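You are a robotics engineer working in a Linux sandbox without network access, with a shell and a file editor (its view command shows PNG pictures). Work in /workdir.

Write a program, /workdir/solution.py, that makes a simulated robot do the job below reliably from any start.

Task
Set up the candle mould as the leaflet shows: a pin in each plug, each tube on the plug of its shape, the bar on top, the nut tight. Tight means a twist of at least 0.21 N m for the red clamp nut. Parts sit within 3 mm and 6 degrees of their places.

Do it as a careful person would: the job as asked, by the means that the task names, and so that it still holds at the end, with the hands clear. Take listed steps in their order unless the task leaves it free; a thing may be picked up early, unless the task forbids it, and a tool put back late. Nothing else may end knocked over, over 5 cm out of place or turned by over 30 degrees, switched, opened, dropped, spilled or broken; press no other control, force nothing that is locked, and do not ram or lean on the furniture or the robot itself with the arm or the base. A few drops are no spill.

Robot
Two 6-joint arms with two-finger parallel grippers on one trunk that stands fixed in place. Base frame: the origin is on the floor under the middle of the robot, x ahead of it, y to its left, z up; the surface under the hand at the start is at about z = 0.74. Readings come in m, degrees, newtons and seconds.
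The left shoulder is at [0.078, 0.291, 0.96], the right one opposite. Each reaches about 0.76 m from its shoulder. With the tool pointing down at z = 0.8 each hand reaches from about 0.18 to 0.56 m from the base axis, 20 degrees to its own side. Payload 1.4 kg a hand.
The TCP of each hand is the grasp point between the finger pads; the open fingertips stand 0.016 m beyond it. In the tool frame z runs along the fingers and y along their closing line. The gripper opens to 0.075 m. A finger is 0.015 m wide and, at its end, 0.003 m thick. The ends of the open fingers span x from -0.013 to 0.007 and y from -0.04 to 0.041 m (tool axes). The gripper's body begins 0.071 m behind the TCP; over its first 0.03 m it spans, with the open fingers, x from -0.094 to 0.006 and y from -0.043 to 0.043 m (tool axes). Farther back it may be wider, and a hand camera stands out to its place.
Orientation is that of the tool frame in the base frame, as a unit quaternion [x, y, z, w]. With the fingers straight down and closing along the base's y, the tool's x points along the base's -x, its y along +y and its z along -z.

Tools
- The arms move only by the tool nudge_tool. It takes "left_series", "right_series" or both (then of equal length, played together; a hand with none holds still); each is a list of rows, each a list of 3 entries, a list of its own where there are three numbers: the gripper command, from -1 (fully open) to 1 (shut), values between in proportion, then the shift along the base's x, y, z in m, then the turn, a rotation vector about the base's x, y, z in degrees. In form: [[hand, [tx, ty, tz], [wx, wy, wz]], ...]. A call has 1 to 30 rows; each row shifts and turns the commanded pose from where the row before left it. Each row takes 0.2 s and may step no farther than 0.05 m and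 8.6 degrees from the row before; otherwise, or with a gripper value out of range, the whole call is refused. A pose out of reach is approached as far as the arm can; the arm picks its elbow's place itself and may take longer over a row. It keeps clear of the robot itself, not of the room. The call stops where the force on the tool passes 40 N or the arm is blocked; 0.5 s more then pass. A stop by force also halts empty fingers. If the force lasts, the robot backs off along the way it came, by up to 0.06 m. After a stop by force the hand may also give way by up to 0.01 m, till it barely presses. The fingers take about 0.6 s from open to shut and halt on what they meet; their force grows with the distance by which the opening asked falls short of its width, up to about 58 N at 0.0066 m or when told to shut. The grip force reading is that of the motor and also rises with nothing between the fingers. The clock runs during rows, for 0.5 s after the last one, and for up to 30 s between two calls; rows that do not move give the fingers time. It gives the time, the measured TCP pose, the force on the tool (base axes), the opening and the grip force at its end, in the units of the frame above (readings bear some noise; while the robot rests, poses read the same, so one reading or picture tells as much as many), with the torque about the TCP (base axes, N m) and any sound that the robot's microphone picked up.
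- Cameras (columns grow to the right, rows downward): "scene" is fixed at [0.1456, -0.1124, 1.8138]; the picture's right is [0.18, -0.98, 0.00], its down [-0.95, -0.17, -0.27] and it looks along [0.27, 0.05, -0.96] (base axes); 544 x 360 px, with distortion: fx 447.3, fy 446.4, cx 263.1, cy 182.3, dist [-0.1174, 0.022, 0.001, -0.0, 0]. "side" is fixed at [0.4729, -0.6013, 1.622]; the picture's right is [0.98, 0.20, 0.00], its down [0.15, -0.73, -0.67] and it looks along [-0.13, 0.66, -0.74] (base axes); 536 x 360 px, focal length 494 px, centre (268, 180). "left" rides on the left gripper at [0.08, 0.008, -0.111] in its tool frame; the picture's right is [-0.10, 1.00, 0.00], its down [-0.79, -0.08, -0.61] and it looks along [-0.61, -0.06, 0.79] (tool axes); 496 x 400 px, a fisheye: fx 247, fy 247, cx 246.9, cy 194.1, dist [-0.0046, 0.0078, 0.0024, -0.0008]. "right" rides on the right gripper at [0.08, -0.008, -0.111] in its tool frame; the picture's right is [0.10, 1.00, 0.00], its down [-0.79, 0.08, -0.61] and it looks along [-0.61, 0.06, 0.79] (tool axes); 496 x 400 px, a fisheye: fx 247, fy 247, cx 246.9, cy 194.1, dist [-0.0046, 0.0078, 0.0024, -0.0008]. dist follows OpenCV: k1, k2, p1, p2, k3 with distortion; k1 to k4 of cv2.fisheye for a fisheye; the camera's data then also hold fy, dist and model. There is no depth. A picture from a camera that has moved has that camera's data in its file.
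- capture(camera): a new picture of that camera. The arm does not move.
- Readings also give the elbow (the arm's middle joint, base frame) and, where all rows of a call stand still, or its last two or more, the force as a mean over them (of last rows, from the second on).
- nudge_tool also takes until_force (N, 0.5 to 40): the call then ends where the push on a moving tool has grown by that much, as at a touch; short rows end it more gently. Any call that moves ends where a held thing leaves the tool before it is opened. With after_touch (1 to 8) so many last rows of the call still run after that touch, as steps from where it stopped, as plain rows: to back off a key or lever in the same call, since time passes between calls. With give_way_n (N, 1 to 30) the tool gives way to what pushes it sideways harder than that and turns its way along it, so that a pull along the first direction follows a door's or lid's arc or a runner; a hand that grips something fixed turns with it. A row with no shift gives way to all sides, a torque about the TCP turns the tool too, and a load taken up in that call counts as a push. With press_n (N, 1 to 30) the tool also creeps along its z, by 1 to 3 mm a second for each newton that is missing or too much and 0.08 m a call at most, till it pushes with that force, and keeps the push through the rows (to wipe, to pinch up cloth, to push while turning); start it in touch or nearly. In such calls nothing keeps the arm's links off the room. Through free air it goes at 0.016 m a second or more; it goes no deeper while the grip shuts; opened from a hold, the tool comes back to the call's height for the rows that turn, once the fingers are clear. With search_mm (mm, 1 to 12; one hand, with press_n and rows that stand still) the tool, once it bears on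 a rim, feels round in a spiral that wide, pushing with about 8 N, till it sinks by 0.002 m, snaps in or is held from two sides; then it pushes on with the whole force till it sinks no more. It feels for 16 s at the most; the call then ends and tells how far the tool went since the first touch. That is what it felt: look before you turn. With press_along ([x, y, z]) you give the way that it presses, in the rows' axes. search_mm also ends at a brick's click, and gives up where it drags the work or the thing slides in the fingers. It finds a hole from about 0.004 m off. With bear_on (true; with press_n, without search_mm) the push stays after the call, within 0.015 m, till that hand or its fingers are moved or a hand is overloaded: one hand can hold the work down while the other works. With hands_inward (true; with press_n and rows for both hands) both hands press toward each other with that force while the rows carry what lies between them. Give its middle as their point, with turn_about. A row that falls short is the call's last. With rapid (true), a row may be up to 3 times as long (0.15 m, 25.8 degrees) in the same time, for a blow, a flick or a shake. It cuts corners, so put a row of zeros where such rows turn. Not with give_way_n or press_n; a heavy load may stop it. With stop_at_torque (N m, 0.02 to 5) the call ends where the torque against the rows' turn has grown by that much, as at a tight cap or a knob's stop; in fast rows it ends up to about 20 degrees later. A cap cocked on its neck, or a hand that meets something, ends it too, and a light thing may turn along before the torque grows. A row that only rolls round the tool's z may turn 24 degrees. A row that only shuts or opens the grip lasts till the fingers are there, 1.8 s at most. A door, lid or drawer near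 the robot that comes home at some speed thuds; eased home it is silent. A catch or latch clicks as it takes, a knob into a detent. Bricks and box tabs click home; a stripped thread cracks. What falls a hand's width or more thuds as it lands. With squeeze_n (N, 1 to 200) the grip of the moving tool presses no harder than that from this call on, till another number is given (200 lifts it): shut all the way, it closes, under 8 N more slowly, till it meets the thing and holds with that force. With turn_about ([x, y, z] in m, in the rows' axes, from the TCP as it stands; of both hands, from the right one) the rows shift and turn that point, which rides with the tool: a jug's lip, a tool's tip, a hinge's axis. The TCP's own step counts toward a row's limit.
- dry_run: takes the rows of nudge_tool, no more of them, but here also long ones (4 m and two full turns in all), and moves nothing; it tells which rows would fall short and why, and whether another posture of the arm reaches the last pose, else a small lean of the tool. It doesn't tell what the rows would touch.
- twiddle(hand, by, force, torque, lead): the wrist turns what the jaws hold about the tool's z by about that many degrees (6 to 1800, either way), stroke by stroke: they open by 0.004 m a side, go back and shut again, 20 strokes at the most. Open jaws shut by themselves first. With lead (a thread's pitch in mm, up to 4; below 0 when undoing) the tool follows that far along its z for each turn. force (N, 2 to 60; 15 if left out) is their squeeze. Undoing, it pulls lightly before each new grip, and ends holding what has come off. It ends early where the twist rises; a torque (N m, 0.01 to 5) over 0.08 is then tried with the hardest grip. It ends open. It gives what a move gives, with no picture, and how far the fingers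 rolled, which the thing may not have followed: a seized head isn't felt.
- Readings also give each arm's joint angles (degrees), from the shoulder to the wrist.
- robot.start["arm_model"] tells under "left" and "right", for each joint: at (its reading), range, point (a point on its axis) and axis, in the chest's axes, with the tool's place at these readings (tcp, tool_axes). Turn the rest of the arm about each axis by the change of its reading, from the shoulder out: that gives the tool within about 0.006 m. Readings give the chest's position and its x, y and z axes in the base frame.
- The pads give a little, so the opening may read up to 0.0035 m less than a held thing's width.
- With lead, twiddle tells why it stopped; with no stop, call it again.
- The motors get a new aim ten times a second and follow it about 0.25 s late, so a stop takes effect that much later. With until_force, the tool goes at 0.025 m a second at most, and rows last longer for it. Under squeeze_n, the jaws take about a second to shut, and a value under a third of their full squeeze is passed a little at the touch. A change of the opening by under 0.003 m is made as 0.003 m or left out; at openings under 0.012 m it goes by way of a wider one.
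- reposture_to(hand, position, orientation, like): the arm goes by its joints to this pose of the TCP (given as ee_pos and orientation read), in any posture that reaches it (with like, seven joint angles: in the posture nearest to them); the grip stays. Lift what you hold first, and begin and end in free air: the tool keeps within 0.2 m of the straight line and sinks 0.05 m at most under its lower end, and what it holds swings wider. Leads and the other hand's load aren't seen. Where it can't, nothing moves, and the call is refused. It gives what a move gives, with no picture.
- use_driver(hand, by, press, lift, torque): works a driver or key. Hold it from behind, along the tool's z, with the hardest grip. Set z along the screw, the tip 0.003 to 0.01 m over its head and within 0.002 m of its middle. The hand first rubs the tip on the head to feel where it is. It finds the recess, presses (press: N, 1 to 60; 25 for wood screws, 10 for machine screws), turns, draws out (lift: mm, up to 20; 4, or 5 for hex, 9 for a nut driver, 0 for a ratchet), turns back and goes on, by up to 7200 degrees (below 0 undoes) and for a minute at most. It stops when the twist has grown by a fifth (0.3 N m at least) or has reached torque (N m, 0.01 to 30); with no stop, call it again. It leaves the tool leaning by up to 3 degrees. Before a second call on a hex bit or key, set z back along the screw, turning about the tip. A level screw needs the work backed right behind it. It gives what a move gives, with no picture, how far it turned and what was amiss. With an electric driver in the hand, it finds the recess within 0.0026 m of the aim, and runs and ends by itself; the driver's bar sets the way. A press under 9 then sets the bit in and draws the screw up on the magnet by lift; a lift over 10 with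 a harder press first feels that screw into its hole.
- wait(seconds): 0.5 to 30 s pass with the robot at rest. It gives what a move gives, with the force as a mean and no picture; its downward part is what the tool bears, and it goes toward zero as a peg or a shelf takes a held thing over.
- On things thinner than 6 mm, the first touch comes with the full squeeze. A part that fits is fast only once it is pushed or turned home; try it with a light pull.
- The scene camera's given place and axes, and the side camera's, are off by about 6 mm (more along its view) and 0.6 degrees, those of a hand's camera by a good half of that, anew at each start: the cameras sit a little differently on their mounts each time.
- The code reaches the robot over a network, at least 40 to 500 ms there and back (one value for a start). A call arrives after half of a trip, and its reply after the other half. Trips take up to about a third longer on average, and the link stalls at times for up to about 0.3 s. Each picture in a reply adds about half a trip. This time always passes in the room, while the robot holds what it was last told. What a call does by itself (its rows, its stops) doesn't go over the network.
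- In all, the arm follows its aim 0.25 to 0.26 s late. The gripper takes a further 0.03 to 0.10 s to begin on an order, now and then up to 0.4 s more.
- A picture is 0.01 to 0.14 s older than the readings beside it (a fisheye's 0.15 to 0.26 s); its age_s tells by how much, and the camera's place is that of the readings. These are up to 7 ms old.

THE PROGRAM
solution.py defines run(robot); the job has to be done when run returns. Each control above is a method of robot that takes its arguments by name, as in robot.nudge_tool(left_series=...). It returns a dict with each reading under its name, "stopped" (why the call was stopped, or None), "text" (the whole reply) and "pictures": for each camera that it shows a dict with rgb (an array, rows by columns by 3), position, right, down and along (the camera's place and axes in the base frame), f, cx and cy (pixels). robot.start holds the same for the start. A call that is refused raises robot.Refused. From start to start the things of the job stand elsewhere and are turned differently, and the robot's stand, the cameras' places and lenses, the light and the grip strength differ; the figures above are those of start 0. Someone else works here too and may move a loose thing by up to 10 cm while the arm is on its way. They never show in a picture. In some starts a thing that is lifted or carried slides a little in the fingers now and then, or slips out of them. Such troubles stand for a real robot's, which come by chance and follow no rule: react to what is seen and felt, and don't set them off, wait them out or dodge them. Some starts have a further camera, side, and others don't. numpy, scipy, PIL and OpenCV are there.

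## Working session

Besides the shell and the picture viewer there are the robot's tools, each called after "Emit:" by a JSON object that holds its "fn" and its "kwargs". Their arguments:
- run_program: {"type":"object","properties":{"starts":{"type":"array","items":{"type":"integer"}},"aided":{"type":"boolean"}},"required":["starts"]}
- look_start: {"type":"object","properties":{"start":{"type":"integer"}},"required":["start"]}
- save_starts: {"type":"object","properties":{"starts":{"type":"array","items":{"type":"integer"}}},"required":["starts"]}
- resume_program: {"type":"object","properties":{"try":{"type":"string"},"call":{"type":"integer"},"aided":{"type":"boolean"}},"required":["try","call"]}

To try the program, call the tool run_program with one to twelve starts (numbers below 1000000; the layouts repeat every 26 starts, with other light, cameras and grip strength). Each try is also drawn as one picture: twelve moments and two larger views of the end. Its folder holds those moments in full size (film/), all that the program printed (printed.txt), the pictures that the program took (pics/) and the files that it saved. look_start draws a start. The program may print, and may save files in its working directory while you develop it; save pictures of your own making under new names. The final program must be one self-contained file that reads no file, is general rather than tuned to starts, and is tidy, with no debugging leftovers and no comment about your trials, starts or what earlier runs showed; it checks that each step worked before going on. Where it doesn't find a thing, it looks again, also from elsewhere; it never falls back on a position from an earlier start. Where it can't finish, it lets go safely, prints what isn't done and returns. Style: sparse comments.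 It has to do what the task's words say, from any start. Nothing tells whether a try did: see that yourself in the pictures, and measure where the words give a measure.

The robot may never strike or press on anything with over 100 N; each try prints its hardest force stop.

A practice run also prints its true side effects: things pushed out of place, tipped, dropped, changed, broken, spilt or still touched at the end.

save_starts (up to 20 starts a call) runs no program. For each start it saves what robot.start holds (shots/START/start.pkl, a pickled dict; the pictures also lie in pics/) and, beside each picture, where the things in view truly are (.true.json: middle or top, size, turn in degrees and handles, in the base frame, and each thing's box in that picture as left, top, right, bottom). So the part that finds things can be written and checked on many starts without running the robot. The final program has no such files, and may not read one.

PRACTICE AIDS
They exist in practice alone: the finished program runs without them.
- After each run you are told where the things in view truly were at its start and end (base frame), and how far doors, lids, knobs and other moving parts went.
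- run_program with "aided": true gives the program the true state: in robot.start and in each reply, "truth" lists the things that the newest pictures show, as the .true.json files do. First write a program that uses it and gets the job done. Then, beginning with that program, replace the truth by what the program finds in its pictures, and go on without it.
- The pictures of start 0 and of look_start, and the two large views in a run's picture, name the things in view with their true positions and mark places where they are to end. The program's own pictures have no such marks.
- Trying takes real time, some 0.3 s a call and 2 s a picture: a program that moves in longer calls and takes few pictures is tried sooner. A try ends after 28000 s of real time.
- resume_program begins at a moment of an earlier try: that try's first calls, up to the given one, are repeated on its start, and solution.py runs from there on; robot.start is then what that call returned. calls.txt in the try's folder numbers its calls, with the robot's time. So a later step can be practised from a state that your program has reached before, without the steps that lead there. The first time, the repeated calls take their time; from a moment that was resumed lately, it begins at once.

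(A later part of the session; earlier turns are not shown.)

```bash
cd /workdir; cat dev/p5.py; cat dev/trace.py; cat dev/show.py dev/lib.py dev/t4.py
```

```text
# ---------------------------------------------------------------- the job

class Bench:
    """The map of the kit, and the looks and moves that keep it up to date."""

    def __init__(self, robot):
        self.robot, self.hands = robot, [Hand(robot, side) for side in ('left', 'right')]
        self.base, self.leaflet, self.block, self.bar, self.nut = Base(), Leaflet(), Block(), Bar(), Nut()
        self.pins, self.tubes = [Pin() for _ in range(4)], make_tubes()
        self.parts = [self.base, self.leaflet, self.block, self.bar, self.nut] + self.pins + self.tubes
        self.active, self.scene_gains, self.scene_fix = None, 1.0, np.eye(4)

    def things(self, *excepted):
        excepted += tuple(hand.load for hand in self.hands)
        return [part for part in self.parts if part.T is not None and part not in excepted]

    def scene(self):
        view = View(self.robot.capture(camera='scene')['pictures']['scene'], self.scene_gains)
        view.T = self.scene_fix @ view.T
        return view.without(shell for hand in self.hands for shell in hand.shell())

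    def unhidden(self, view, part, T):
        """The view without what stands in front of the part."""
        reach = norm(T[:2, 3] - view.eye[:2])
        shells = [shell for thing in self.things(part, self.leaflet, self.base, self.block) for shell in thing.shell()
                  if norm(thing.T[:2, 3] - view.eye[:2]) < reach or thing.seat is not None]
        for hand in self.hands:
            if hand.load not in (None, part):
                hand.load.T = hand.T @ hand.hold
                shells += hand.load.shell()
        return view.without(shells)

    def open_table(self, P):
        x, y, _ = np.moveaxis(apply(inv(self.base.T), P), -1, 0)
        on_leaflet = apply(inv(levelled(self.leaflet.T)), P)
        return (((np.abs(x) > 0.14) | (np.abs(y) > 0.045))
                & ((np.abs(on_leaflet[..., 0]) > 0.22) | (on_leaflet[..., 1] > 0)))

    def locate(self, view, part, middle, radius):
        """The part's pose on the table, if the view shows it within radius of middle."""
        best = part.sure, None
        for score, T in detect(view, part, middle, radius, self.open_table, 3):
            if score > 0.3:
                fit = search(self.unhidden(view, part, T), part, T, spread((3, 3, 1), (0.3, 0.3, 4)), 600, 2)
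                best = max(best, ((score + fit.quality) / 2, fit.T), key=lambda option: option[0])
        return best[1]

    def move_base(self, T):
        self.base.T = T
        for part in self.parts:
            if part.seat is not None:
                part.T = T @ part.seat

    def move_block(self, T):
        if self.block.T is not None and np.cos(yaw_of(T) - yaw_of(self.block.T)) < 0:
            T = T @ flat(0, 0, np.pi, 0)
        self.block.T = T
        for pin, x in zip(self.pins, Block.HOLES):
            if pin.in_block:
                pin.T = T @ pose((x, 0, Block.HOLE_FLOOR))

    def survey(self):
        view, base = self.scene(), self.base
        score, T = detect(view, base, (0.5, 0.0), 0.3, count=1)[0]
        fit = max((search(view, base, T @ flat(0, 0, yaw, 0), spread((3, 3, 6), (0.3, 0.3, 1.5)))
                   for yaw in (0, np.pi)), key=lambda fit: fit.support)
        if (score + fit.quality) / 2 < base.sure:
            raise Trouble('the base was not found')
        base.T = fit.T
        self.scene_gains, self.scene_fix = base.gains(view), levelled(fit.T) @ inv(fit.T)
        base.T = levelled(fit.T)
        view = self.scene()
        usual = base.T @ pose((0, -0.135, 0.005), rot(0, Leaflet.LEAN))
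        fit = search(view, self.leaflet, usual, spread((20, 15, 1), (1, 0.2, 5), base.T[:3, :3]), 6000)
        self.leaflet.T = fit.T if fit.quality > 0.45 else usual
        for part in self.tubes + [self.block, self.bar, self.nut]:
            self.note(part, self.locate(view, part, base.T[:2, 3], 0.42))

    def note(self, part, T):
        if T is None:
            raise Trouble('the %s was not found' % part.name)
        if part is self.block:
            self.move_block(T)
        else:
            part.T = T

    def park(self, hand):
        out = np.sign(hand.chain.root[1])
        self.travel(hand, hand.joints(pose((0.23, 0.5 * out, 1.07), tool_axes(rad(50) * out, rad(25)))))
        self.active = None

    def engage(self, hand):
        if self.active not in (None, hand):
            self.park(self.active)
        self.active = hand

    def travel(self, hand, q, room=0.025):
        if not hand.follow(route(hand, q, self.things(), room)):
            raise Trouble('the %s arm was stopped on its way' % hand.side)

    def calibrate(self, hand):
        self.engage(hand)
        hand.set_gap(Fingers.OPEN)
        base, views, sightings = self.base, [], []
        for q in viewpoints(hand, base, self.things()):
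            self.travel(hand, q, 0.04)
            views.append((hand.look(), hand.links))
        hand.find_fingers([view for view, _ in views])
        for view, q in views:
            view.T = hand.tool(q) @ hand.mount
            T = detect(view, base, base.T[:2, 3], 0.05, count=1)[0][1]
            T = T @ flat(0, 0, np.pi * (np.cos(yaw_of(T) - yaw_of(base.T)) < 0), 0)
            fit = search(view, base, T, spread(3, 1.5) if len(sightings) > 1 else spread(6, 3))
            fit = Fit(view, base, fit.T, spread(10, 5))
            if fit.quality > 0.45:
                sightings.append((q, view.T, fit))
                misfit = hand.calibrate(sightings, base.T)
        if len(sightings) < 4 or np.median(misfit) > 4:
            raise Trouble('the %s arm could not be calibrated' % hand.side)
        hand.gains = base.gains(view)

    def see_base(self, view):
        view, T = self.unhidden(view, self.base, self.base.T), levelled(self.base.T)
        fit = Fit(view, self.base, T, spread((2, 2, 0.8), (0.25, 0.25, 0.7)))
        if fit.quality < 0.5:
            fit = search(view, self.base, T, spread((6, 6, 0.8), (0.25, 0.25, 2.5)))
        if fit.quality < 0.35:
            raise Trouble('the base is not where it was')
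        self.move_base(fit.T)

    def see_load(self, hand, view, grasp, doubt=1.0):
        part, T = hand.load, hand.T
        prior = T @ hand.hold
        cov = hinged(spread(doubt * np.array((1.2, 0.5, 1.2)), doubt * np.array((0.6, 1.5, 0.6)), T[:3, :3]),
                     apply(T, grasp.pinch) - prior[:3, 3])
        fit = search(view, part, prior, cov, 800, 2)
        if fit.quality < 0.25:
            raise Trouble('the %s is not in the fingers' % part.name)
        hand.hold = inv(T) @ fit.T


class Job(Bench):

    def choose(self, part, seat, rise):
        grasps = [best_grasp(hand, part, self.base.T @ seat, rise, self.things(part)) for hand in self.hands]
        return min(grasps, key=lambda grasp: grasp.cost + 0.6 * (grasp.hand is not self.active))

    def sight(self, hand, part):
        """Looks for a part that is about to be picked up."""
        view = hand.look()
        thing = self.block if getattr(part, 'in_block', False) else part
        self.note(thing, self.locate(view, thing, thing.T[:2, 3], 0.13))
        if thing is not part:
            part.sunk = self.block.height - Block.HOLE_FLOOR
            cov = hinged(spread(0.7, (1.2, 1.2, 0.1)), 0.009 * UP)
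            part.T = search(view, part, part.T, cov, 800, 2).T

    def pick(self, part, seat, rise):
        for _ in range(4):
            grasp = self.choose(part, seat, rise)
            if grasp.cost == np.inf:
                raise Trouble('no grasp for the %s' % part.name)
            hand, planned = grasp.hand, part.T
            self.engage(hand)
            hand.set_gap(grasp.width + 2 * part.slack)
            clear = part.height - apply(grasp.G, UP * Fingers.TIP)[2] + 0.012
            for lift in (max(clear + 0.015, 0.05), clear):
                above = shifted(part.T @ grasp.G, UP * lift)
                if lift > clear:
                    self.travel(hand, hand.joints(above))
                else:
                    hand.settle(above, 0.002)
                self.sight(hand, part)
                turn = yaw_of(inv(part.T) @ planned)
                if part.turns:
                    turn = np.round(turn * part.turns / (2 * np.pi)) * 2 * np.pi / part.turns
                part.T = part.T @ flat(0, 0, turn, 0)
                change = offset(part.T, planned)
                if norm(change[:3]) > 0.012 or abs(change[5]) > rad(10):
                    break
            else:
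                break
        else:
            raise Trouble('the %s does not stay put' % part.name)
        T = part.T @ grasp.G
        hand.settle(shifted(T, UP * clear), 0.001, grasp.pinch)
        hand.settle(T, 0.0007, grasp.pinch, 0.008)
        miss = apply(inv(hand.T) @ T, grasp.pinch) - grasp.pinch
        hand.set_gap(0, squeeze_n=part.squeeze)
        hand.load, hand.hold = part, pose(miss * (1, 0, 1)) @ inv(grasp.G)
        part.in_block, part.sunk = False, 0.0
        hand.line(shifted(hand.T, 0.03 * part.T[:3, 2]), 0.006, free=False)
        hand.line(shifted(hand.T, 0.02 * UP))
        self.see_load(hand, hand.look(), grasp)
        grasp.goal = inv(self.base.T) @ grasp.goal
        return grasp

    def over(self, grasp, height):
        """The tool's pose that holds its load at a height above the seat."""
        return self.base.T @ shifted(grasp.goal, UP * height) @ inv(grasp.hand.hold)

    def check(self, grasp):
        view = grasp.hand.look()
        self.see_load(grasp.hand, view, grasp)
        self.see_base(view)

    def aim(self, grasp, height, tolerance=0.0006):
        hand = grasp.hand
        hand.settle(self.over(grasp, height), tolerance, hand.hold[:3, 3], 0.008)

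    def height(self, grasp):
        hand = grasp.hand
        return (inv(self.base.T) @ hand.T @ hand.hold)[2, 3] - grasp.goal[2, 3]

    def push(self, grasp, height, step=0.003):
        grasp.hand.line(self.over(grasp, height), step, free=False)
        return self.height(grasp)

    def insert(self, grasp, entry, rise):
        hand = grasp.hand
        self.travel(hand, hand.joints(self.over(grasp, rise)))
        self.check(grasp)
        for _ in range(5):
            self.aim(grasp, entry + 0.004, 0.001)
            self.check(grasp)
            self.aim(grasp, entry + 0.002, 0.0005)
            if self.push(grasp, entry - 0.007) < entry - 0.004:
                break
            self.check(grasp)
        else:
            raise Trouble('the %s does not go in' % hand.load.name)
        self.push(grasp, -0.006)
        self.check(grasp)

    def release(self, grasp, rise):
        hand, part = grasp.hand, grasp.hand.load
        hand.follow([hand.links], free=False)
        hand.set_gap(max(grasp.width + 0.007, 0.014))
        hand.load, part.seat = None, grasp.goal
        self.move_base(self.base.T)
        hand.line(shifted(hand.T, UP * rise), 0.008)
        self.see_base(hand.look())

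    def set_pin(self, k):
        pin = min((pin for pin in self.pins if pin.in_block), key=lambda pin: pin.T[0, 3])
        depth = 0.016
        grasp = self.pick(pin, pose((Base.SEATS[k], 0, Base.PLUG_TOP - depth)), depth + 0.03)
        self.insert(grasp, depth, depth + 0.03)
        self.release(grasp, 0.06)

    def set_tube(self, k):
        grasp = self.pick(self.tubes[k], pose((Base.SEATS[k], 0, Base.PLATE)), 0.105)
        self.insert(grasp, 0.016, 0.105)
        self.base.covered[k] = True
        self.release(grasp, 0.065)

    def begin(self):
        for hand in self.hands:
            self.park(hand)
        self.survey()
        for hand in self.hands:
            self.calibrate(hand)

    def steps(self):
        return ([(self.begin,)] + [(self.set_pin, k) for k in (3, 2, 1, 0)] + [(self.set_tube, k) for k in (1, 2, 0, 3)])


# ======== dev harness
import pickle as _pk, traceback as _tb, os as _os, glob as _glob, time as _time
np.set_printoptions(precision=1,suppress=True,linewidth=220)
U=np.repeat([1e3,57.3],3)
class Rec:
    def __init__(s,robot):
        s._r=robot; s.start=robot.start; s.Refused=robot.Refused; s.log=[('start',{},robot.start)]; s.n=0; s.t=0; s.fits=[]
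    def __getattr__(s,n):
        if n.startswith('_'): raise AttributeError(n)
        f=getattr(s._r,n)
        def g(**k):
            r=f(**k); s.n+=1; s.t=r.get('time',s.t)
            s.log.append((n,k,r))
            if r.get('stopped') or 'out of reach' in r.get('text',''): P('STOP',r.get('stopped'),'|',[l for l in r['text'].split('\n') if not l.startswith(('left','right','chest','time','truth'))][:3])
            for l in r.get('text','').split('\n'):
                if 'sound' in l or 'hear' in l: P('SOUND',l[:150])
            return r
        return g
    def __getstate__(s): return {}
R=None
def P(*a): print('[%d %.0fs]'%(R.n,R.t),*a)
def _wrap(cls,name,after):
    f=getattr(cls,name)
    def g(s,*a,**k):
        r=f(s,*a,**k); after(s,r,*a,**k); return r
    setattr(cls,name,g)
_search=search; _Fit=Fit; _depth=[0]
def _shot(view,part,T,txt):
    try:
        uv=view.project(apply(T,visible_edges(view,part,T)[:,:3])); R.fits.append((R.n,getattr(part,'name','fingers'),uv.astype(np.float32),txt))
    except Exception: pass
def search(view,part,prior,*a,**k):
    _depth[0]+=1; f=_search(view,part,prior,*a,**k); _depth[0]-=1; _logfit(view,part,prior,f); return f
def _logfit(view,part,prior,f):
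    n=getattr(part,'name','fingers'); _shot(view,part,f.T,'%s %.2f'%(n[:6],f.quality)); P('    fit',n,'q %.2f sup %.0f'%(f.quality,f.support),offset(f.T,prior)*U)
class Fit(_Fit):
    def __init__(s,view,part,prior,*a,**k):
        _Fit.__init__(s,view,part,prior,*a,**k)
        if not _depth[0]: _logfit(view,part,prior,s)
def _true(name):
    for n,k,r in R.log[::-1]:
        if n=='capture': return [t for t in r.get('truth',[]) if name in t['name']]
def _rel(job,g):
    h=g.hand; return offset(inv(job.base.T)@h.T@h.hold,g.goal)*U
_wrap(Hand,'settle',lambda s,r,T,tol=0,point=np.zeros(3),*a,**k:P('  settle',r,(apply(s.T,point)-apply(T,point))*1e3,offset(s.T,T)[3:]*57.3))
_wrap(Hand,'set_gap',lambda s,r,g,**k:P('  gap %.1f -> %.1f force %s'%(g*1e3,s.gap*1e3,s.reply[s.side+'_grip_force'])))
_wrap(Hand,'calibrate',lambda s,r,*a:P('  cal',r,np.degrees(s.errors[:6])))
_wrap(Job,'choose',lambda s,g,part,*a:P('choose',part.name,'cost %.1f'%g.cost,g.hand and g.hand.side,'tilt %.0f'%np.degrees(np.arccos(-g.G[2,2])) if g.hand else ''))
_wrap(Job,'check',lambda s,r,g:P(' check',_rel(s,g),'gap',g.hand.gap,'hold',offset(g.hand.hold@pose(apply(g.G,g.pinch)),inv(g.G)@pose(apply(g.G,g.pinch)))*U))
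_wrap(Job,'push',lambda s,r,g,h,*a,**k:P(' push to %.1f'%(h*1e3),_rel(s,g),'F',g.hand.reply[g.hand.side+'_ft_force']))
def run(robot):
    global R
    R=Rec(robot); first=0
    try:
        if RESUME:
            d=_pk.load(open(RESUME,'rb')); first,R.n=d['step'],d['n']; job=Job.__new__(Job); job.__dict__=_load(d['job'])
        else: job=Job(R)
        for i,(f,*a) in enumerate(job.steps()):
            if i<first: continue
            P('==== step',i,f.__name__,a); _pk.dump(dict(step=i,n=R.n,job=_dump(job.__dict__)),open('state%d.pkl'%i,'wb'))
            f(*a)
        P('DONE')
    except Exception: print(_tb.format_exc()[-900:])
    finally:
        for n,k,r in R.log:
            for p in r.get('pictures',{}).values(): p['rgb']=cv2.imencode('.png',p['rgb'])[1]
        _pk.dump((R.log,R.fits),open('log.pkl','wb'))
import io as _io, types as _ty
def _dump(o):
    class Pk(_pk.Pickler):
        def persistent_id(s,x):
            if x is R: return 'R'
            if isinstance(x,(type,_ty.FunctionType)) and globals().get(x.__name__) is x: return x.__name__
    b=_io.BytesIO(); Pk(b).dump(o); return b.getvalue()
def _load(b):
    class Un(_pk.Unpickler):
        def persistent_load(s,n): return globals()[n]
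    return Un(_io.BytesIO(b)).load()
"""show.py RUN calls... [-z zoom] [-p part to centre on] [-n cols] [-w window px] [-r raw]"""
from lib import *
import argparse
def loadlog(run):
    d=sorted(glob.glob(f'/workdir/runs/{run}*'))[0]; log,fits=pickle.load(open(d+'/log.pkl','rb'))
    for n,k,r in log:
        for p in r.get('pictures',{}).values():
            if p['rgb'].ndim<3: p['rgb']=cv2.imdecode(p['rgb'],1)
    return log,fits
if __name__=='__main__':
    ap=argparse.ArgumentParser(); ap.add_argument('run'); ap.add_argument('calls',type=int,nargs='*'); ap.add_argument('-z',type=float,default=1.3); ap.add_argument('-p'); ap.add_argument('-n',type=int,default=3); ap.add_argument('-w',type=int,default=110); ap.add_argument('-r',action='store_true'); ap.add_argument('-o',type=int,default=0); ap.add_argument('-g',type=float,default=.75)
    a=ap.parse_args(); log,fits=loadlog(a.run); ims=[]
    for c in a.calls:
        i=c-a.o
        while log[i][0]!='capture': i-=1
        v=View(list(log[i][2]['pictures'].values())[0]); F={}
        for n,name,uv,txt in fits:
            if n==i+a.o and (name not in F or float(txt[-4:])>=float(F[name][1][-4:])): F[name]=(uv,txt)
        crop=None
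        if a.p:
            u=[uv for name,(uv,_) in F.items() if a.p==name or (a.p in name and a.p not in F)]; crop=(*(np.mean(u[0],0) if u and len(u[0]) else (247,170)),a.w,a.w)
        im=draw(v,[] if a.r else [(uv,col) for (uv,_),col in zip(F.values(),[(0,255,0),(0,255,255),(255,255,0),(255,0,255)]*3)],a.z,crop,f'{i+a.o} '+' '.join(t for _,t in F.values()),a.g)
        ims.append(im)
    H,W=max(i.shape[0] for i in ims),max(i.shape[1] for i in ims)
    sheet([cv2.copyMakeBorder(i,0,H-i.shape[0],0,W-i.shape[1],0) for i in ims],a.n)
import os,glob,json,pickle,time,sys
for _f in sorted(glob.glob('/workdir/dev/p[0-9].py')): exec(compile(open(_f).read(),_f,'exec'))
np.set_printoptions(precision=3,suppress=True,linewidth=200)
def load(path):
    p=json.load(open(path+'.json')); p['rgb']=cv2.imread(path+'.png')[...,::-1].copy(); return p
def truth(s):
    th={}
    for f in glob.glob(f'/workdir/shots/{s}/pics/*.true.json'):
        for t in json.load(open(f))['things']: th[(t['name'],tuple(t['centre']))]=t
    return list(th.values())
def draw(v,uvs,scale=2,crop=None,text='',gamma=1):
    im=np.ascontiguousarray((255*(v.image[...,::-1].clip(0,255)/255)**gamma).astype(np.uint8))
    im=cv2.resize(im,None,fx=scale,fy=scale,interpolation=cv2.INTER_CUBIC)
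    for uv,c in uvs:
        for u in np.reshape(uv,(-1,2)):
            if np.all(np.abs(u)<2000): cv2.circle(im,tuple(np.round(((u+.5)*scale-.5)*16).astype(int)),14,c,-1,cv2.LINE_AA,4)
    if crop is not None:
        x,y,w,h=[int(a*scale) for a in crop]; im=cv2.copyMakeBorder(im,h,h,w,w,cv2.BORDER_CONSTANT); x=int(np.clip(x,0,im.shape[1]-2*w)); y=int(np.clip(y,0,im.shape[0]-2*h)); im=im[y+h-h//2:y+2*h-h//2,x+w-w//2:x+2*w-w//2].copy()
    for k,t in enumerate(text.split('\n')): cv2.putText(im,t,(3,14+15*k),0,.45,(0,0,0),3); cv2.putText(im,t,(3,14+15*k),0,.45,(0,255,255),1)
    return im
def overlay(v,part,T): return v.project(apply(T,visible_edges(v,part,T)[:,:3]))
def sheet(ims,n,path='/tmp/a.png'):
    ims=list(ims)
    while len(ims)%n: ims.append(ims[0]*0)
    cv2.imwrite(path,np.vstack([np.hstack(ims[i:i+n]) for i in range(0,len(ims),n)]))
from lib import *
from multiprocessing import Pool
cv2.setNumThreads(1)
class R: pass
def one(s):
    r=R(); r.start=pickle.load(open(f'../shots/{s}/start.pkl','rb')); H=[Hand(r,k) for k in('left','right')]
    v=View(r.start['pictures']['scene']); th=truth(s); b=Base(); T=detect(v,b,(.52,.05),.22,count=1)[0][1]
    b.T=flat(T[0,3],T[1,3] if s!=21 else -.055,yaw_of(T)%np.pi); L=Leaflet(); L.T=b.T@pose((0,-.135,.005),rot(0,L.LEAN)); t0=time.time()
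    tubes=make_tubes(); bar,nut,block=Bar(),Nut(),Block(); pins=[]
    for t in th:
        T=flat(*t['centre'][:2],rad(t['yaw']))
        for p in tubes+[bar,nut]:
            if p.name.split()[0] in t['name']: p.T=T
        if t['name']=='wick pin': p=Pin(); p.T=flat(*t['centre'][:2],0,.748); pins.append(p)
    c=np.array([p.T[:3,3] for p in pins]); d=np.linalg.svd(c-c.mean(0))[2][0]; block.T=flat(*c.mean(0)[:2],np.arctan2(d[1],d[0])); pins.sort(key=lambda p:p.T[0,3])
    things=[p for p in [b,L,block,bar,nut]+tubes+pins if p.T is not None]
    out=f'{s:2d} '
    for h in H:
        try: viewpoints(h,b,things)
        except Trouble as e: out+=str(e)
    for p,x,z,rise in [(p,x,.02,.04) for p,x in zip(pins,Base.SEATS)]+[(tubes[k],Base.SEATS[k],.0198,.105) for k in(1,2,0,3)]+[(bar,0,.09,.035),(nut,0,.105,.03)]:
        if p.T is None: out+=' | ?'; continue
        g=min([best_grasp(h,p,b.T@pose((x,0,z)),rise,[o for o in things if o is not p]) for h in H],key=lambda g:g.cost)
        out+=' | %s%s %.1f %.0f'%(p.name[:2],g.hand.side[0].upper(),g.cost,np.degrees(np.arccos(-g.G[2,2]))); p.T=b.T@pose((x,0,z))
    return out+' %.0fs'%(time.time()-t0)
with Pool(2) as p:
    for r in p.imap(one,range(26)): print(r)
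```

```bash
cd /workdir; ls runs/ start0/pics; ls runs/007*/ ; tail -120 runs/007*/printed.txt
```

```text
runs/:
003_start4
004_start0
005_start0
006_start0
006_start3
006_start4
007_start8

start0/pics:
000_left.json
000_left.png
000_right.json
000_right.png
000_scene.json
000_scene.png
000_side.json
000_side.png
calls.txt
film
film.png
log.pkl
pics
printed.txt
solution.py
state0.pkl
state1.pkl
state2.pkl
state3.pkl
state4.pkl
state5.pkl
[79 148s]     fit pin block q 0.71 sup 49 [ 5.5 -1.8 -0.2  0.1  0.  -1.5]
[79 148s]     fit pin block q 0.10 sup 8 [ 2.7  0.   0.6 -0.  -0.  -1.5]
[79 148s]     fit pin block q 0.45 sup 21 [-0.5 -2.8 -0.1  0.  -0.   5.7]
[79 148s]     fit pin q 0.71 sup 21 [ 0.1  0.1 -0.   1.9 -0.1 -0. ]
[86 156s]   settle True [-0.8 -0.1 -0.7] [-0.1  0.2  0. ]
[87 159s]   settle True [-0.3 -0.5 -0.7] [-0.1  0.  -0.1]
[88 160s]   gap 0.0 -> 2.7 force 55.0
[91 164s]     fit pin q 0.56 sup 12 [ 2.1 -1.1  1.3 -0.7 -1.4 -0. ]
[93 167s]     fit pin q 0.75 sup 16 [ 0.8  0.9  0.4  0.6 -0.5 -0. ]
[93 167s]     fit base q 0.69 sup 137 [ 1.6 -1.2  0.2  0.   0.2 -0.4]
[93 167s]  check [ 0.8  0.8 47.2 -0.8 -0.6  0.1] gap 0.0027 hold [-2.5  0.  -1.3 -0.  -2.1 -0. ]
[95 170s]   settle True [ 0.1 -0.5 -1.2] [-0.1  0.1  0. ]
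[96 170s]     fit pin q 0.77 sup 17 [-2.3 -0.6 -1.4 -0.3  1.6 -0. ]
[96 170s]     fit base q 0.66 sup 127 [-0.7  1.2  0.3  0.   0.1  0.2]
[96 170s]  check [-2.2  1.6 17.4  1.8  0.4 -0.2] gap 0.0027 hold [-1.  -0.1 -0.5 -0.1 -0.5  0.1]
[103 178s]   settle False [2.7 1.3 1.5] [ 0.4 -0.6 -0.1]
[104 180s]  push to 9.0 [ 0.9  1.2  8.9  0.1 -0.   0.1] F [-1.3, -0.5, 1.0]
[105 182s]  push to -6.0 [ 0.3  0.4 -1.   0.1  0.   0. ] F [-1.2, -0.4, 4.7]
[106 182s]     fit pin q 0.50 sup 12 [-3.3 -0.9 -1.6 -0.5  2.1 -0. ]
[106 182s]     fit base q 0.64 sup 121 [-0.6  0.3 -0.2  0.1  0.1  0.1]
[106 182s]  check [-0.9  3.2 -2.1  2.1  0.5 -0.1] gap 0.0027 hold [ 1.  -0.2  0.3 -0.2  1.7  0.1]
[108 185s]   gap 14.0 -> 13.7 force 0.1
[110 188s]     fit base q 0.69 sup 128 [-0.5  0.4 -0.2 -0.1  0.2  0. ]
[110 188s] ==== step 3 set_pin [1]
[110 188s] choose pin cost 1.6 right tilt 35
[111 190s]   gap 20.0 -> 19.8 force 0.2
[113 193s]     fit pin block q 0.71 sup 31 [ 0.6  0.6 -0.6 -0.  -0.1 -1.5]
[113 193s]     fit pin block q 0.07 sup 6 [-0.7  1.8 -0.1  0.   0.  -1.7]
[113 193s]     fit pin q 0.81 sup 24 [ 0.1  0.2 -0.   2.1 -0.1  0. ]
[114 195s]   settle True [0.2 0.3 2. ] [-0.2 -0.   0. ]
[115 195s]     fit pin block q 0.74 sup 34 [ 2.4 -1.1 -0.2 -0.  -0.1  1.9]
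[115 195s]     fit pin block q 0.36 sup 22 [ 1.3  0.8  0.4 -0.  -0.   6.2]
[115 195s]     fit pin block q 0.09 sup 7 [ 2.2 -2.3  0.7 -0.  -0.  -1.3]
[115 195s]     fit pin q 0.68 sup 20 [ 0.1  0.4  0.   2.5 -0.6 -0. ]
[115 195s]   settle True [0.3 0.4 1.6] [-0.6  0.4  0. ]
[116 198s]   settle True [-0.   0.3  0.1] [0.1 0.  0.1]
[117 200s]   gap 0.0 -> 2.7 force 54.5
[120 203s]     fit pin q 0.67 sup 15 [ 1.2 -1.1  1.  -0.6 -0.8 -0. ]
[122 208s]     fit pin q 0.74 sup 16 [ 0.6  0.9  0.3  0.5 -0.4 -0. ]
[122 208s]     fit base q 0.65 sup 116 [ 1.6 -1.3  0.   0.2  0.3 -0.3]
[122 208s]  check [-0.6 -0.7 48.6 -0.5 -0.6 -0. ] gap 0.0027 hold [-1.4 -0.  -0.4  0.  -1.4 -0. ]
[126 213s]   settle True [ 0.3  0.6 -0.5] [ 0.1 -0.   0.1]
[127 213s]     fit pin q 0.78 sup 19 [-3.2 -0.9 -2.  -0.5  2.1 -0. ]
[127 213s]     fit base q 0.58 sup 104 [-0.6  1.4  0.2  0.2  0.   0.3]
[127 213s]  check [-1.8  2.  17.3  2.3  0.4 -0.2] gap 0.0027 hold [ 0.8 -0.1  0.6  0.   0.8 -0. ]
[134 222s]   settle False [-0.6 -1.7 -2.3] [-0.4  0.1  0.2]
[135 223s]  push to 9.0 [-0.3  0.9 11.8  0.  -0.1  0. ] F [2.6, 1.9, 2.0]
[136 226s]  push to -6.0 [-0.7  1.6 -0.6  0.1 -0.   0. ] F [-4.2, -4.2, 3.1]
[137 226s]     fit pin q 0.58 sup 13 [ 2.2  0.6  1.1  0.3 -1.3 -0. ]
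[137 226s]     fit base q 0.55 sup 99 [ 0.1 -0.5  0.1  0.1  0.1 -0. ]
[137 226s]  check [ 0.4 -0.4  0.6 -1.3 -0.5  0. ] gap 0.0027 hold [-0.6 -0.1  0.3  0.  -0.5 -0. ]
[139 229s]   gap 14.0 -> 13.7 force 0.0
[141 232s]     fit base q 0.64 sup 106 [-0.6  0.5  0.1  0.   0.2 -0. ]
[141 232s] ==== step 4 set_pin [0]
[141 232s] choose pin cost 1.5 right tilt 35
[142 234s]   gap 20.0 -> 19.8 force 0.0
[144 237s]     fit pin block q 0.79 sup 36 [ 1.1  3.3 -1.5 -0.   0.1  2. ]
[144 237s]     fit pin block q 0.29 sup 12 [  1.8  -1.4   0.2   0.   -0.  -10.7]
[144 237s]     fit pin q 0.89 sup 27 [ 0.   0.1 -0.   2.7  1.1  0. ]
[145 239s]   settle True [ 0.9 -0.6 -0.8] [-0.1 -0.1 -0.1]
[146 239s]     fit pin block q 0.88 sup 44 [ 5.7 -2.4 -1.5 -0.   0.   1.9]
[146 239s]     fit pin block q 0.40 sup 19 [ 2.   4.1  0.  -0.  -0.   0.2]
[146 239s]     fit pin q 0.90 sup 27 [ 0.   0.  -0.   2.6  1.1 -0. ]
[148 242s]   settle True [0.1 0.1 0.9] [ 0.  -0.1  0. ]
[149 245s]   settle True [0.4 0.2 0.7] [ 0.  -0.1 -0.1]
[150 246s]   gap 0.0 -> 2.7 force 54.8
[153 250s]     fit pin q 0.70 sup 16 [ 1.9  0.6  0.8  0.3 -1.2 -0.1]
[155 255s]     fit pin q 0.73 sup 16 [ 0.5  0.4  0.1  0.2 -0.4 -0. ]
[155 255s]     fit base q 0.66 sup 79 [ 0.6 -0.   0.8  0.1  0.3 -0.1]
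[155 255s]  check [ 1.5  1.2 44.5 -0.4 -0.   0.1] gap 0.0027 hold [-0.6  0.3  0.2  0.1 -1.7 -0.1]
[158 260s]   settle True [-0.2 -0.6 -0.7] [-0.1  0.  -0. ]
[159 260s]     fit pin q 0.70 sup 17 [-2.9 -1.9 -1.9 -1.2  1.8  0. ]
[159 260s]     fit base q 0.60 sup 73 [-0.7  0.3  0.3  0.1  0.2  0.2]
[159 260s]  check [-2.8  2.1 18.   1.8  1.2 -0.2] gap 0.0027 hold [ 1.7  0.2  1.1  0.2  0.5 -0.1]
[166 268s]   settle False [2.5 1.9 1.1] [ 0.3 -0.4  0. ]
[167 270s]  push to 9.0 [ 0.7  0.4  7.6 -0.2 -0.1  0.1] F [1.5, -0.5, 1.1]
[168 272s]  push to -6.0 [ 0.2 -0.9 -1.7 -0.4 -0.4 -0. ] F [0.4, -0.6, 3.6]
[169 272s]     fit pin q 0.59 sup 14 [ 0.8  0.4  0.4  0.2 -0.5 -0. ]
[169 272s]     fit base q 0.58 sup 71 [ 0.3 -0.3  0.1  0.2  0.1 -0.2]
[169 272s]  check [ 0.9 -1.1 -1.4 -0.8 -0.4  0.2] gap 0.0027 hold [ 1.2  0.2  1.   0.3 -0.  -0.2]
[171 275s]   gap 14.0 -> 13.7 force 0.1
[173 278s]     fit base q 0.64 sup 61 [-0.4  0.2  0.   0.1  0.2  0.1]
[173 278s] ==== step 5 set_tube [1]
[173 278s] choose square tube cost 2.4 left tilt 25
[176 288s]   gap 58.0 -> 58.1 force 0.1
[178 293s]     fit square tube q 0.62 sup 54 [ 1.3  2.2 -0.7  0.5 -0.1  1.9]
[178 293s]     fit square tube q 0.15 sup 13 [ 5.5  0.7 -0.  -0.   0.   6.3]
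[179 295s]   settle True [ 0.   0.7 -1.8] [ 0.3  0.2 -0.2]
[180 295s]     fit square tube q 0.61 sup 54 [ 1.1  2.1 -0.7  0.3 -0.2  2.3]
[180 295s]     fit square tube q 0.14 sup 12 [ 4.8  0.9  0.  -0.   0.1  6.2]
[187 303s]   settle False [-0.7  0.2  1.6] [ 0.  -0.1  0.3]
[194 312s]   settle False [ 0.7 -0.4  0.3] [ 0.  -0.2 -0. ]
[195 314s]   gap 0.0 -> 41.4 force 26.6
[198 317s]     fit square tube q 0.61 sup 41 [-1.7 -0.5 -1.4 -0.   1.1 -0.1]
[201 326s]     fit square tube q 0.73 sup 48 [ 0.1  0.3  1.3 -0.8  0.1  0.5]
[201 326s]     fit base q 0.70 sup 37 [ 0.9 -0.2 -0.2  0.  -0.   0. ]
[201 326s]  check [  0.4  -1.7 108.4  -0.2   0.8   0.5] gap 0.0414 hold [ 2.2  0.1 -0.6 -0.6  0.1 -0.2]
[208 337s]   settle True [-0.   0.4 -1.3] [ 0.   0.1 -0. ]
[209 337s]     fit square tube q 0.73 sup 47 [-0.  -0.2 -0.  -0.1 -0.1 -0.1]
[209 337s]     fit base q 0.31 sup 15 [-0.6  0.4  0.3  0.1  0.   0. ]
[209 337s]     fit base q 0.31 sup 15 [-0.6  0.4  0.4  0.1  0.   0. ]
Traceback (most recent call last):
  File "solution.py", line 1391, in run
    f(*a)
    ~^^^^
  File "solution.py", line 1314, in set_tube
    self.insert(grasp, 0.016, 0.105)
    ~~~~~~~~~~~^^^^^^^^^^^^^^^^^^^^^
  File "solution.py", line 1286, in insert
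    self.check(grasp)
    ~~~~~~~~~~^^^^^^^
  File "solution.py", line 1355, in g
    r=f(s,*a,**k); after(s,r,*a,**k); return r
  File "solution.py", line 1266, in check
    self.see_base(view)
    ~~~~~~~~~~~~~^^^^^^
  File "solution.py", line 1189, in see_base
    raise Trouble('the base is not where it was')
<run_path>.Trouble: the base is not where it was
```

View /workdir/start0/pics/000_scene.png

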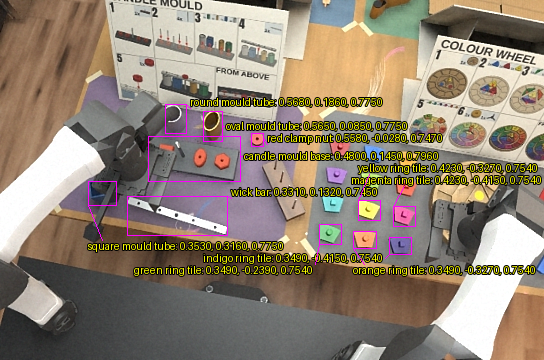

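```bash
cd /workdir; python3 -c "
import cv2
im=cv2.imread('shots/0/pics/000_left.png'); print(im.shape)
import glob
print(glob.glob('runs/00[345]*/pics/*')[:60])
"; cat runs/007*/calls.txt | head -20
```

```text
(400, 496, 3)
['runs/003_start4/pics/000_scene.png', 'runs/003_start4/pics/000_left.json', 'runs/003_start4/pics/000_left.png', 'runs/003_start4/pics/000_scene.json', 'runs/003_start4/pics/000_right.png', 'runs/003_start4/pics/000_side.json', 'runs/003_start4/pics/000_right.json', 'runs/003_start4/pics/000_side.png', 'runs/004_start0/pics/014_left.png', 'runs/004_start0/pics/007_left.json', 'runs/004_start0/pics/025_left.png', 'runs/004_start0/pics/002_left.png', 'runs/004_start0/pics/000_scene.png', 'runs/004_start0/pics/000_left.json', 'runs/004_start0/pics/000_left.png', 'runs/004_start0/pics/000_scene.json', 'runs/004_start0/pics/020_left.png', 'runs/004_start0/pics/004_left.json', 'runs/004_start0/pics/004_left.png', 'runs/004_start0/pics/018_left.png', 'runs/004_start0/pics/000_right.png', 'runs/004_start0/pics/025_left.json', 'runs/004_start0/pics/020_left.json', 'runs/004_start0/pics/009_left.json', 'runs/004_start0/pics/002_left.json', 'runs/004_start0/pics/018_left.json', 'runs/004_start0/pics/007_left.png', 'runs/004_start0/pics/014_left.json', 'runs/004_start0/pics/009_left.png', 'runs/004_start0/pics/000_side.json', 'runs/004_start0/pics/000_right.json', 'runs/004_start0/pics/000_side.png', 'runs/005_start0/pics/000_scene.png', 'runs/005_start0/pics/000_left.json', 'runs/005_start0/pics/000_left.png', 'runs/005_start0/pics/000_scene.json', 'runs/005_start0/pics/000_right.png', 'runs/005_start0/pics/000_side.json', 'runs/005_start0/pics/000_right.json', 'runs/005_start0/pics/000_side.png']
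1 3.3 s nudge_tool
2 6.6 s nudge_tool
3 6.7 s capture
4 8.8 s capture
5 15.4 s nudge_tool
6 21.6 s nudge_tool
7 21.8 s capture
8 24.7 s nudge_tool
9 24.9 s capture
10 28.5 s nudge_tool
11 28.7 s capture
12 31.8 s nudge_tool
13 32.0 s capture
14 38.6 s nudge_tool
15 38.8 s capture
16 43.6 s nudge_tool
17 43.8 s capture
18 52.8 s nudge_tool
19 53.9 s nudge_tool
20 59.7 s nudge_tool
```

View /workdir/runs/007_start8/film.png

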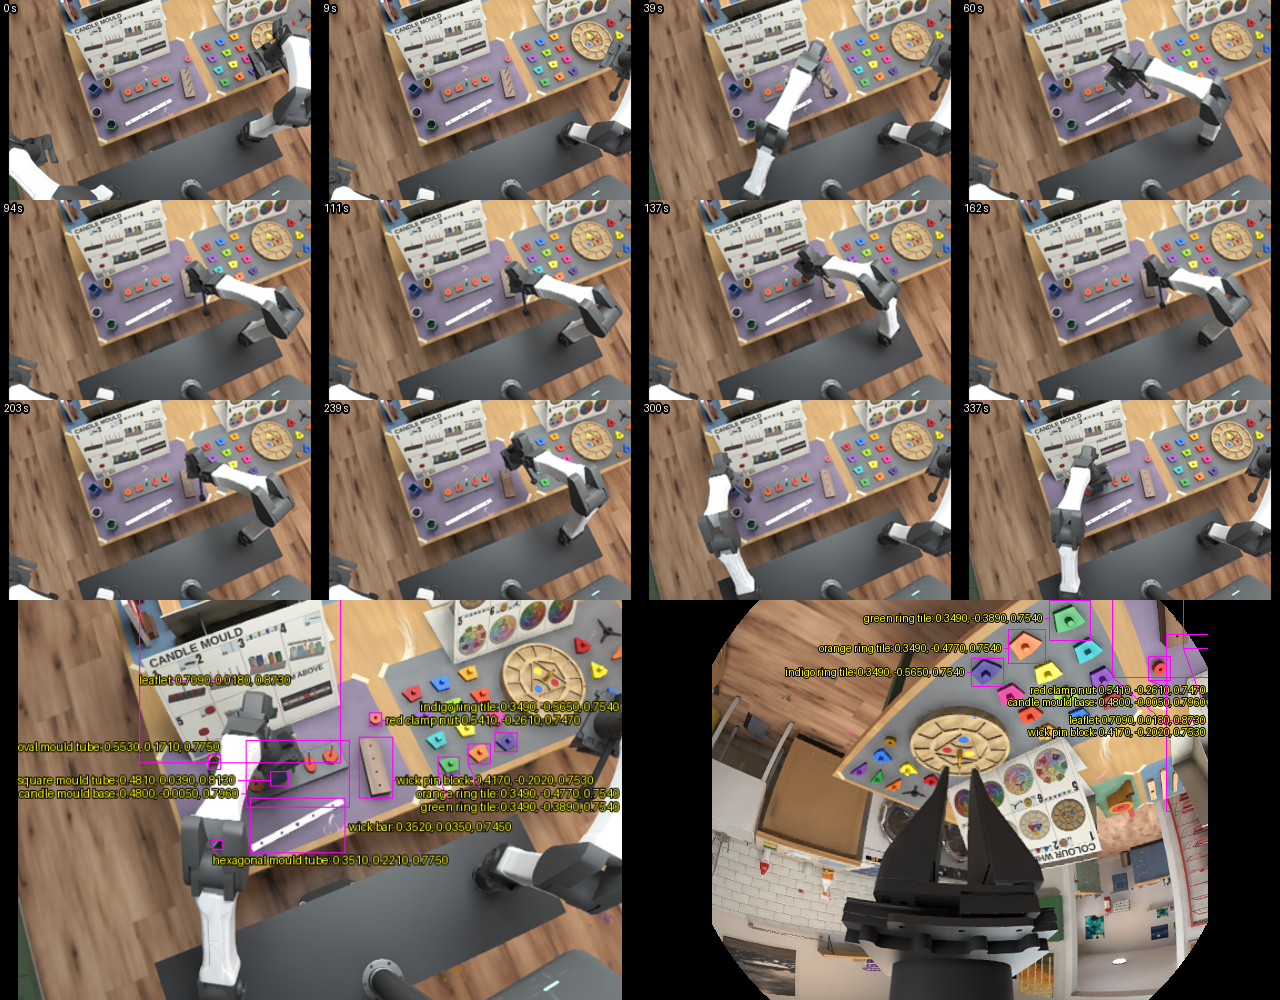

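```bash
cd /workdir/dev; python3 - <<'E'
import cv2,glob
ims=[]
for f in ['../runs/004_start0/pics/002_left.png','../runs/004_start0/pics/004_left.png','../runs/004_start0/pics/007_left.png','../runs/004_start0/pics/009_left.png']:
    ims.append(cv2.imread(f))
import numpy as np
a=cv2.imread('../shots/8/pics/000_scene.png')
cv2.imwrite('/tmp/a.png',cv2.resize(a[0:220,60:340],None,fx=4,fy=4,interpolation=cv2.INTER_CUBIC))
E
```

```text
(no output)
```

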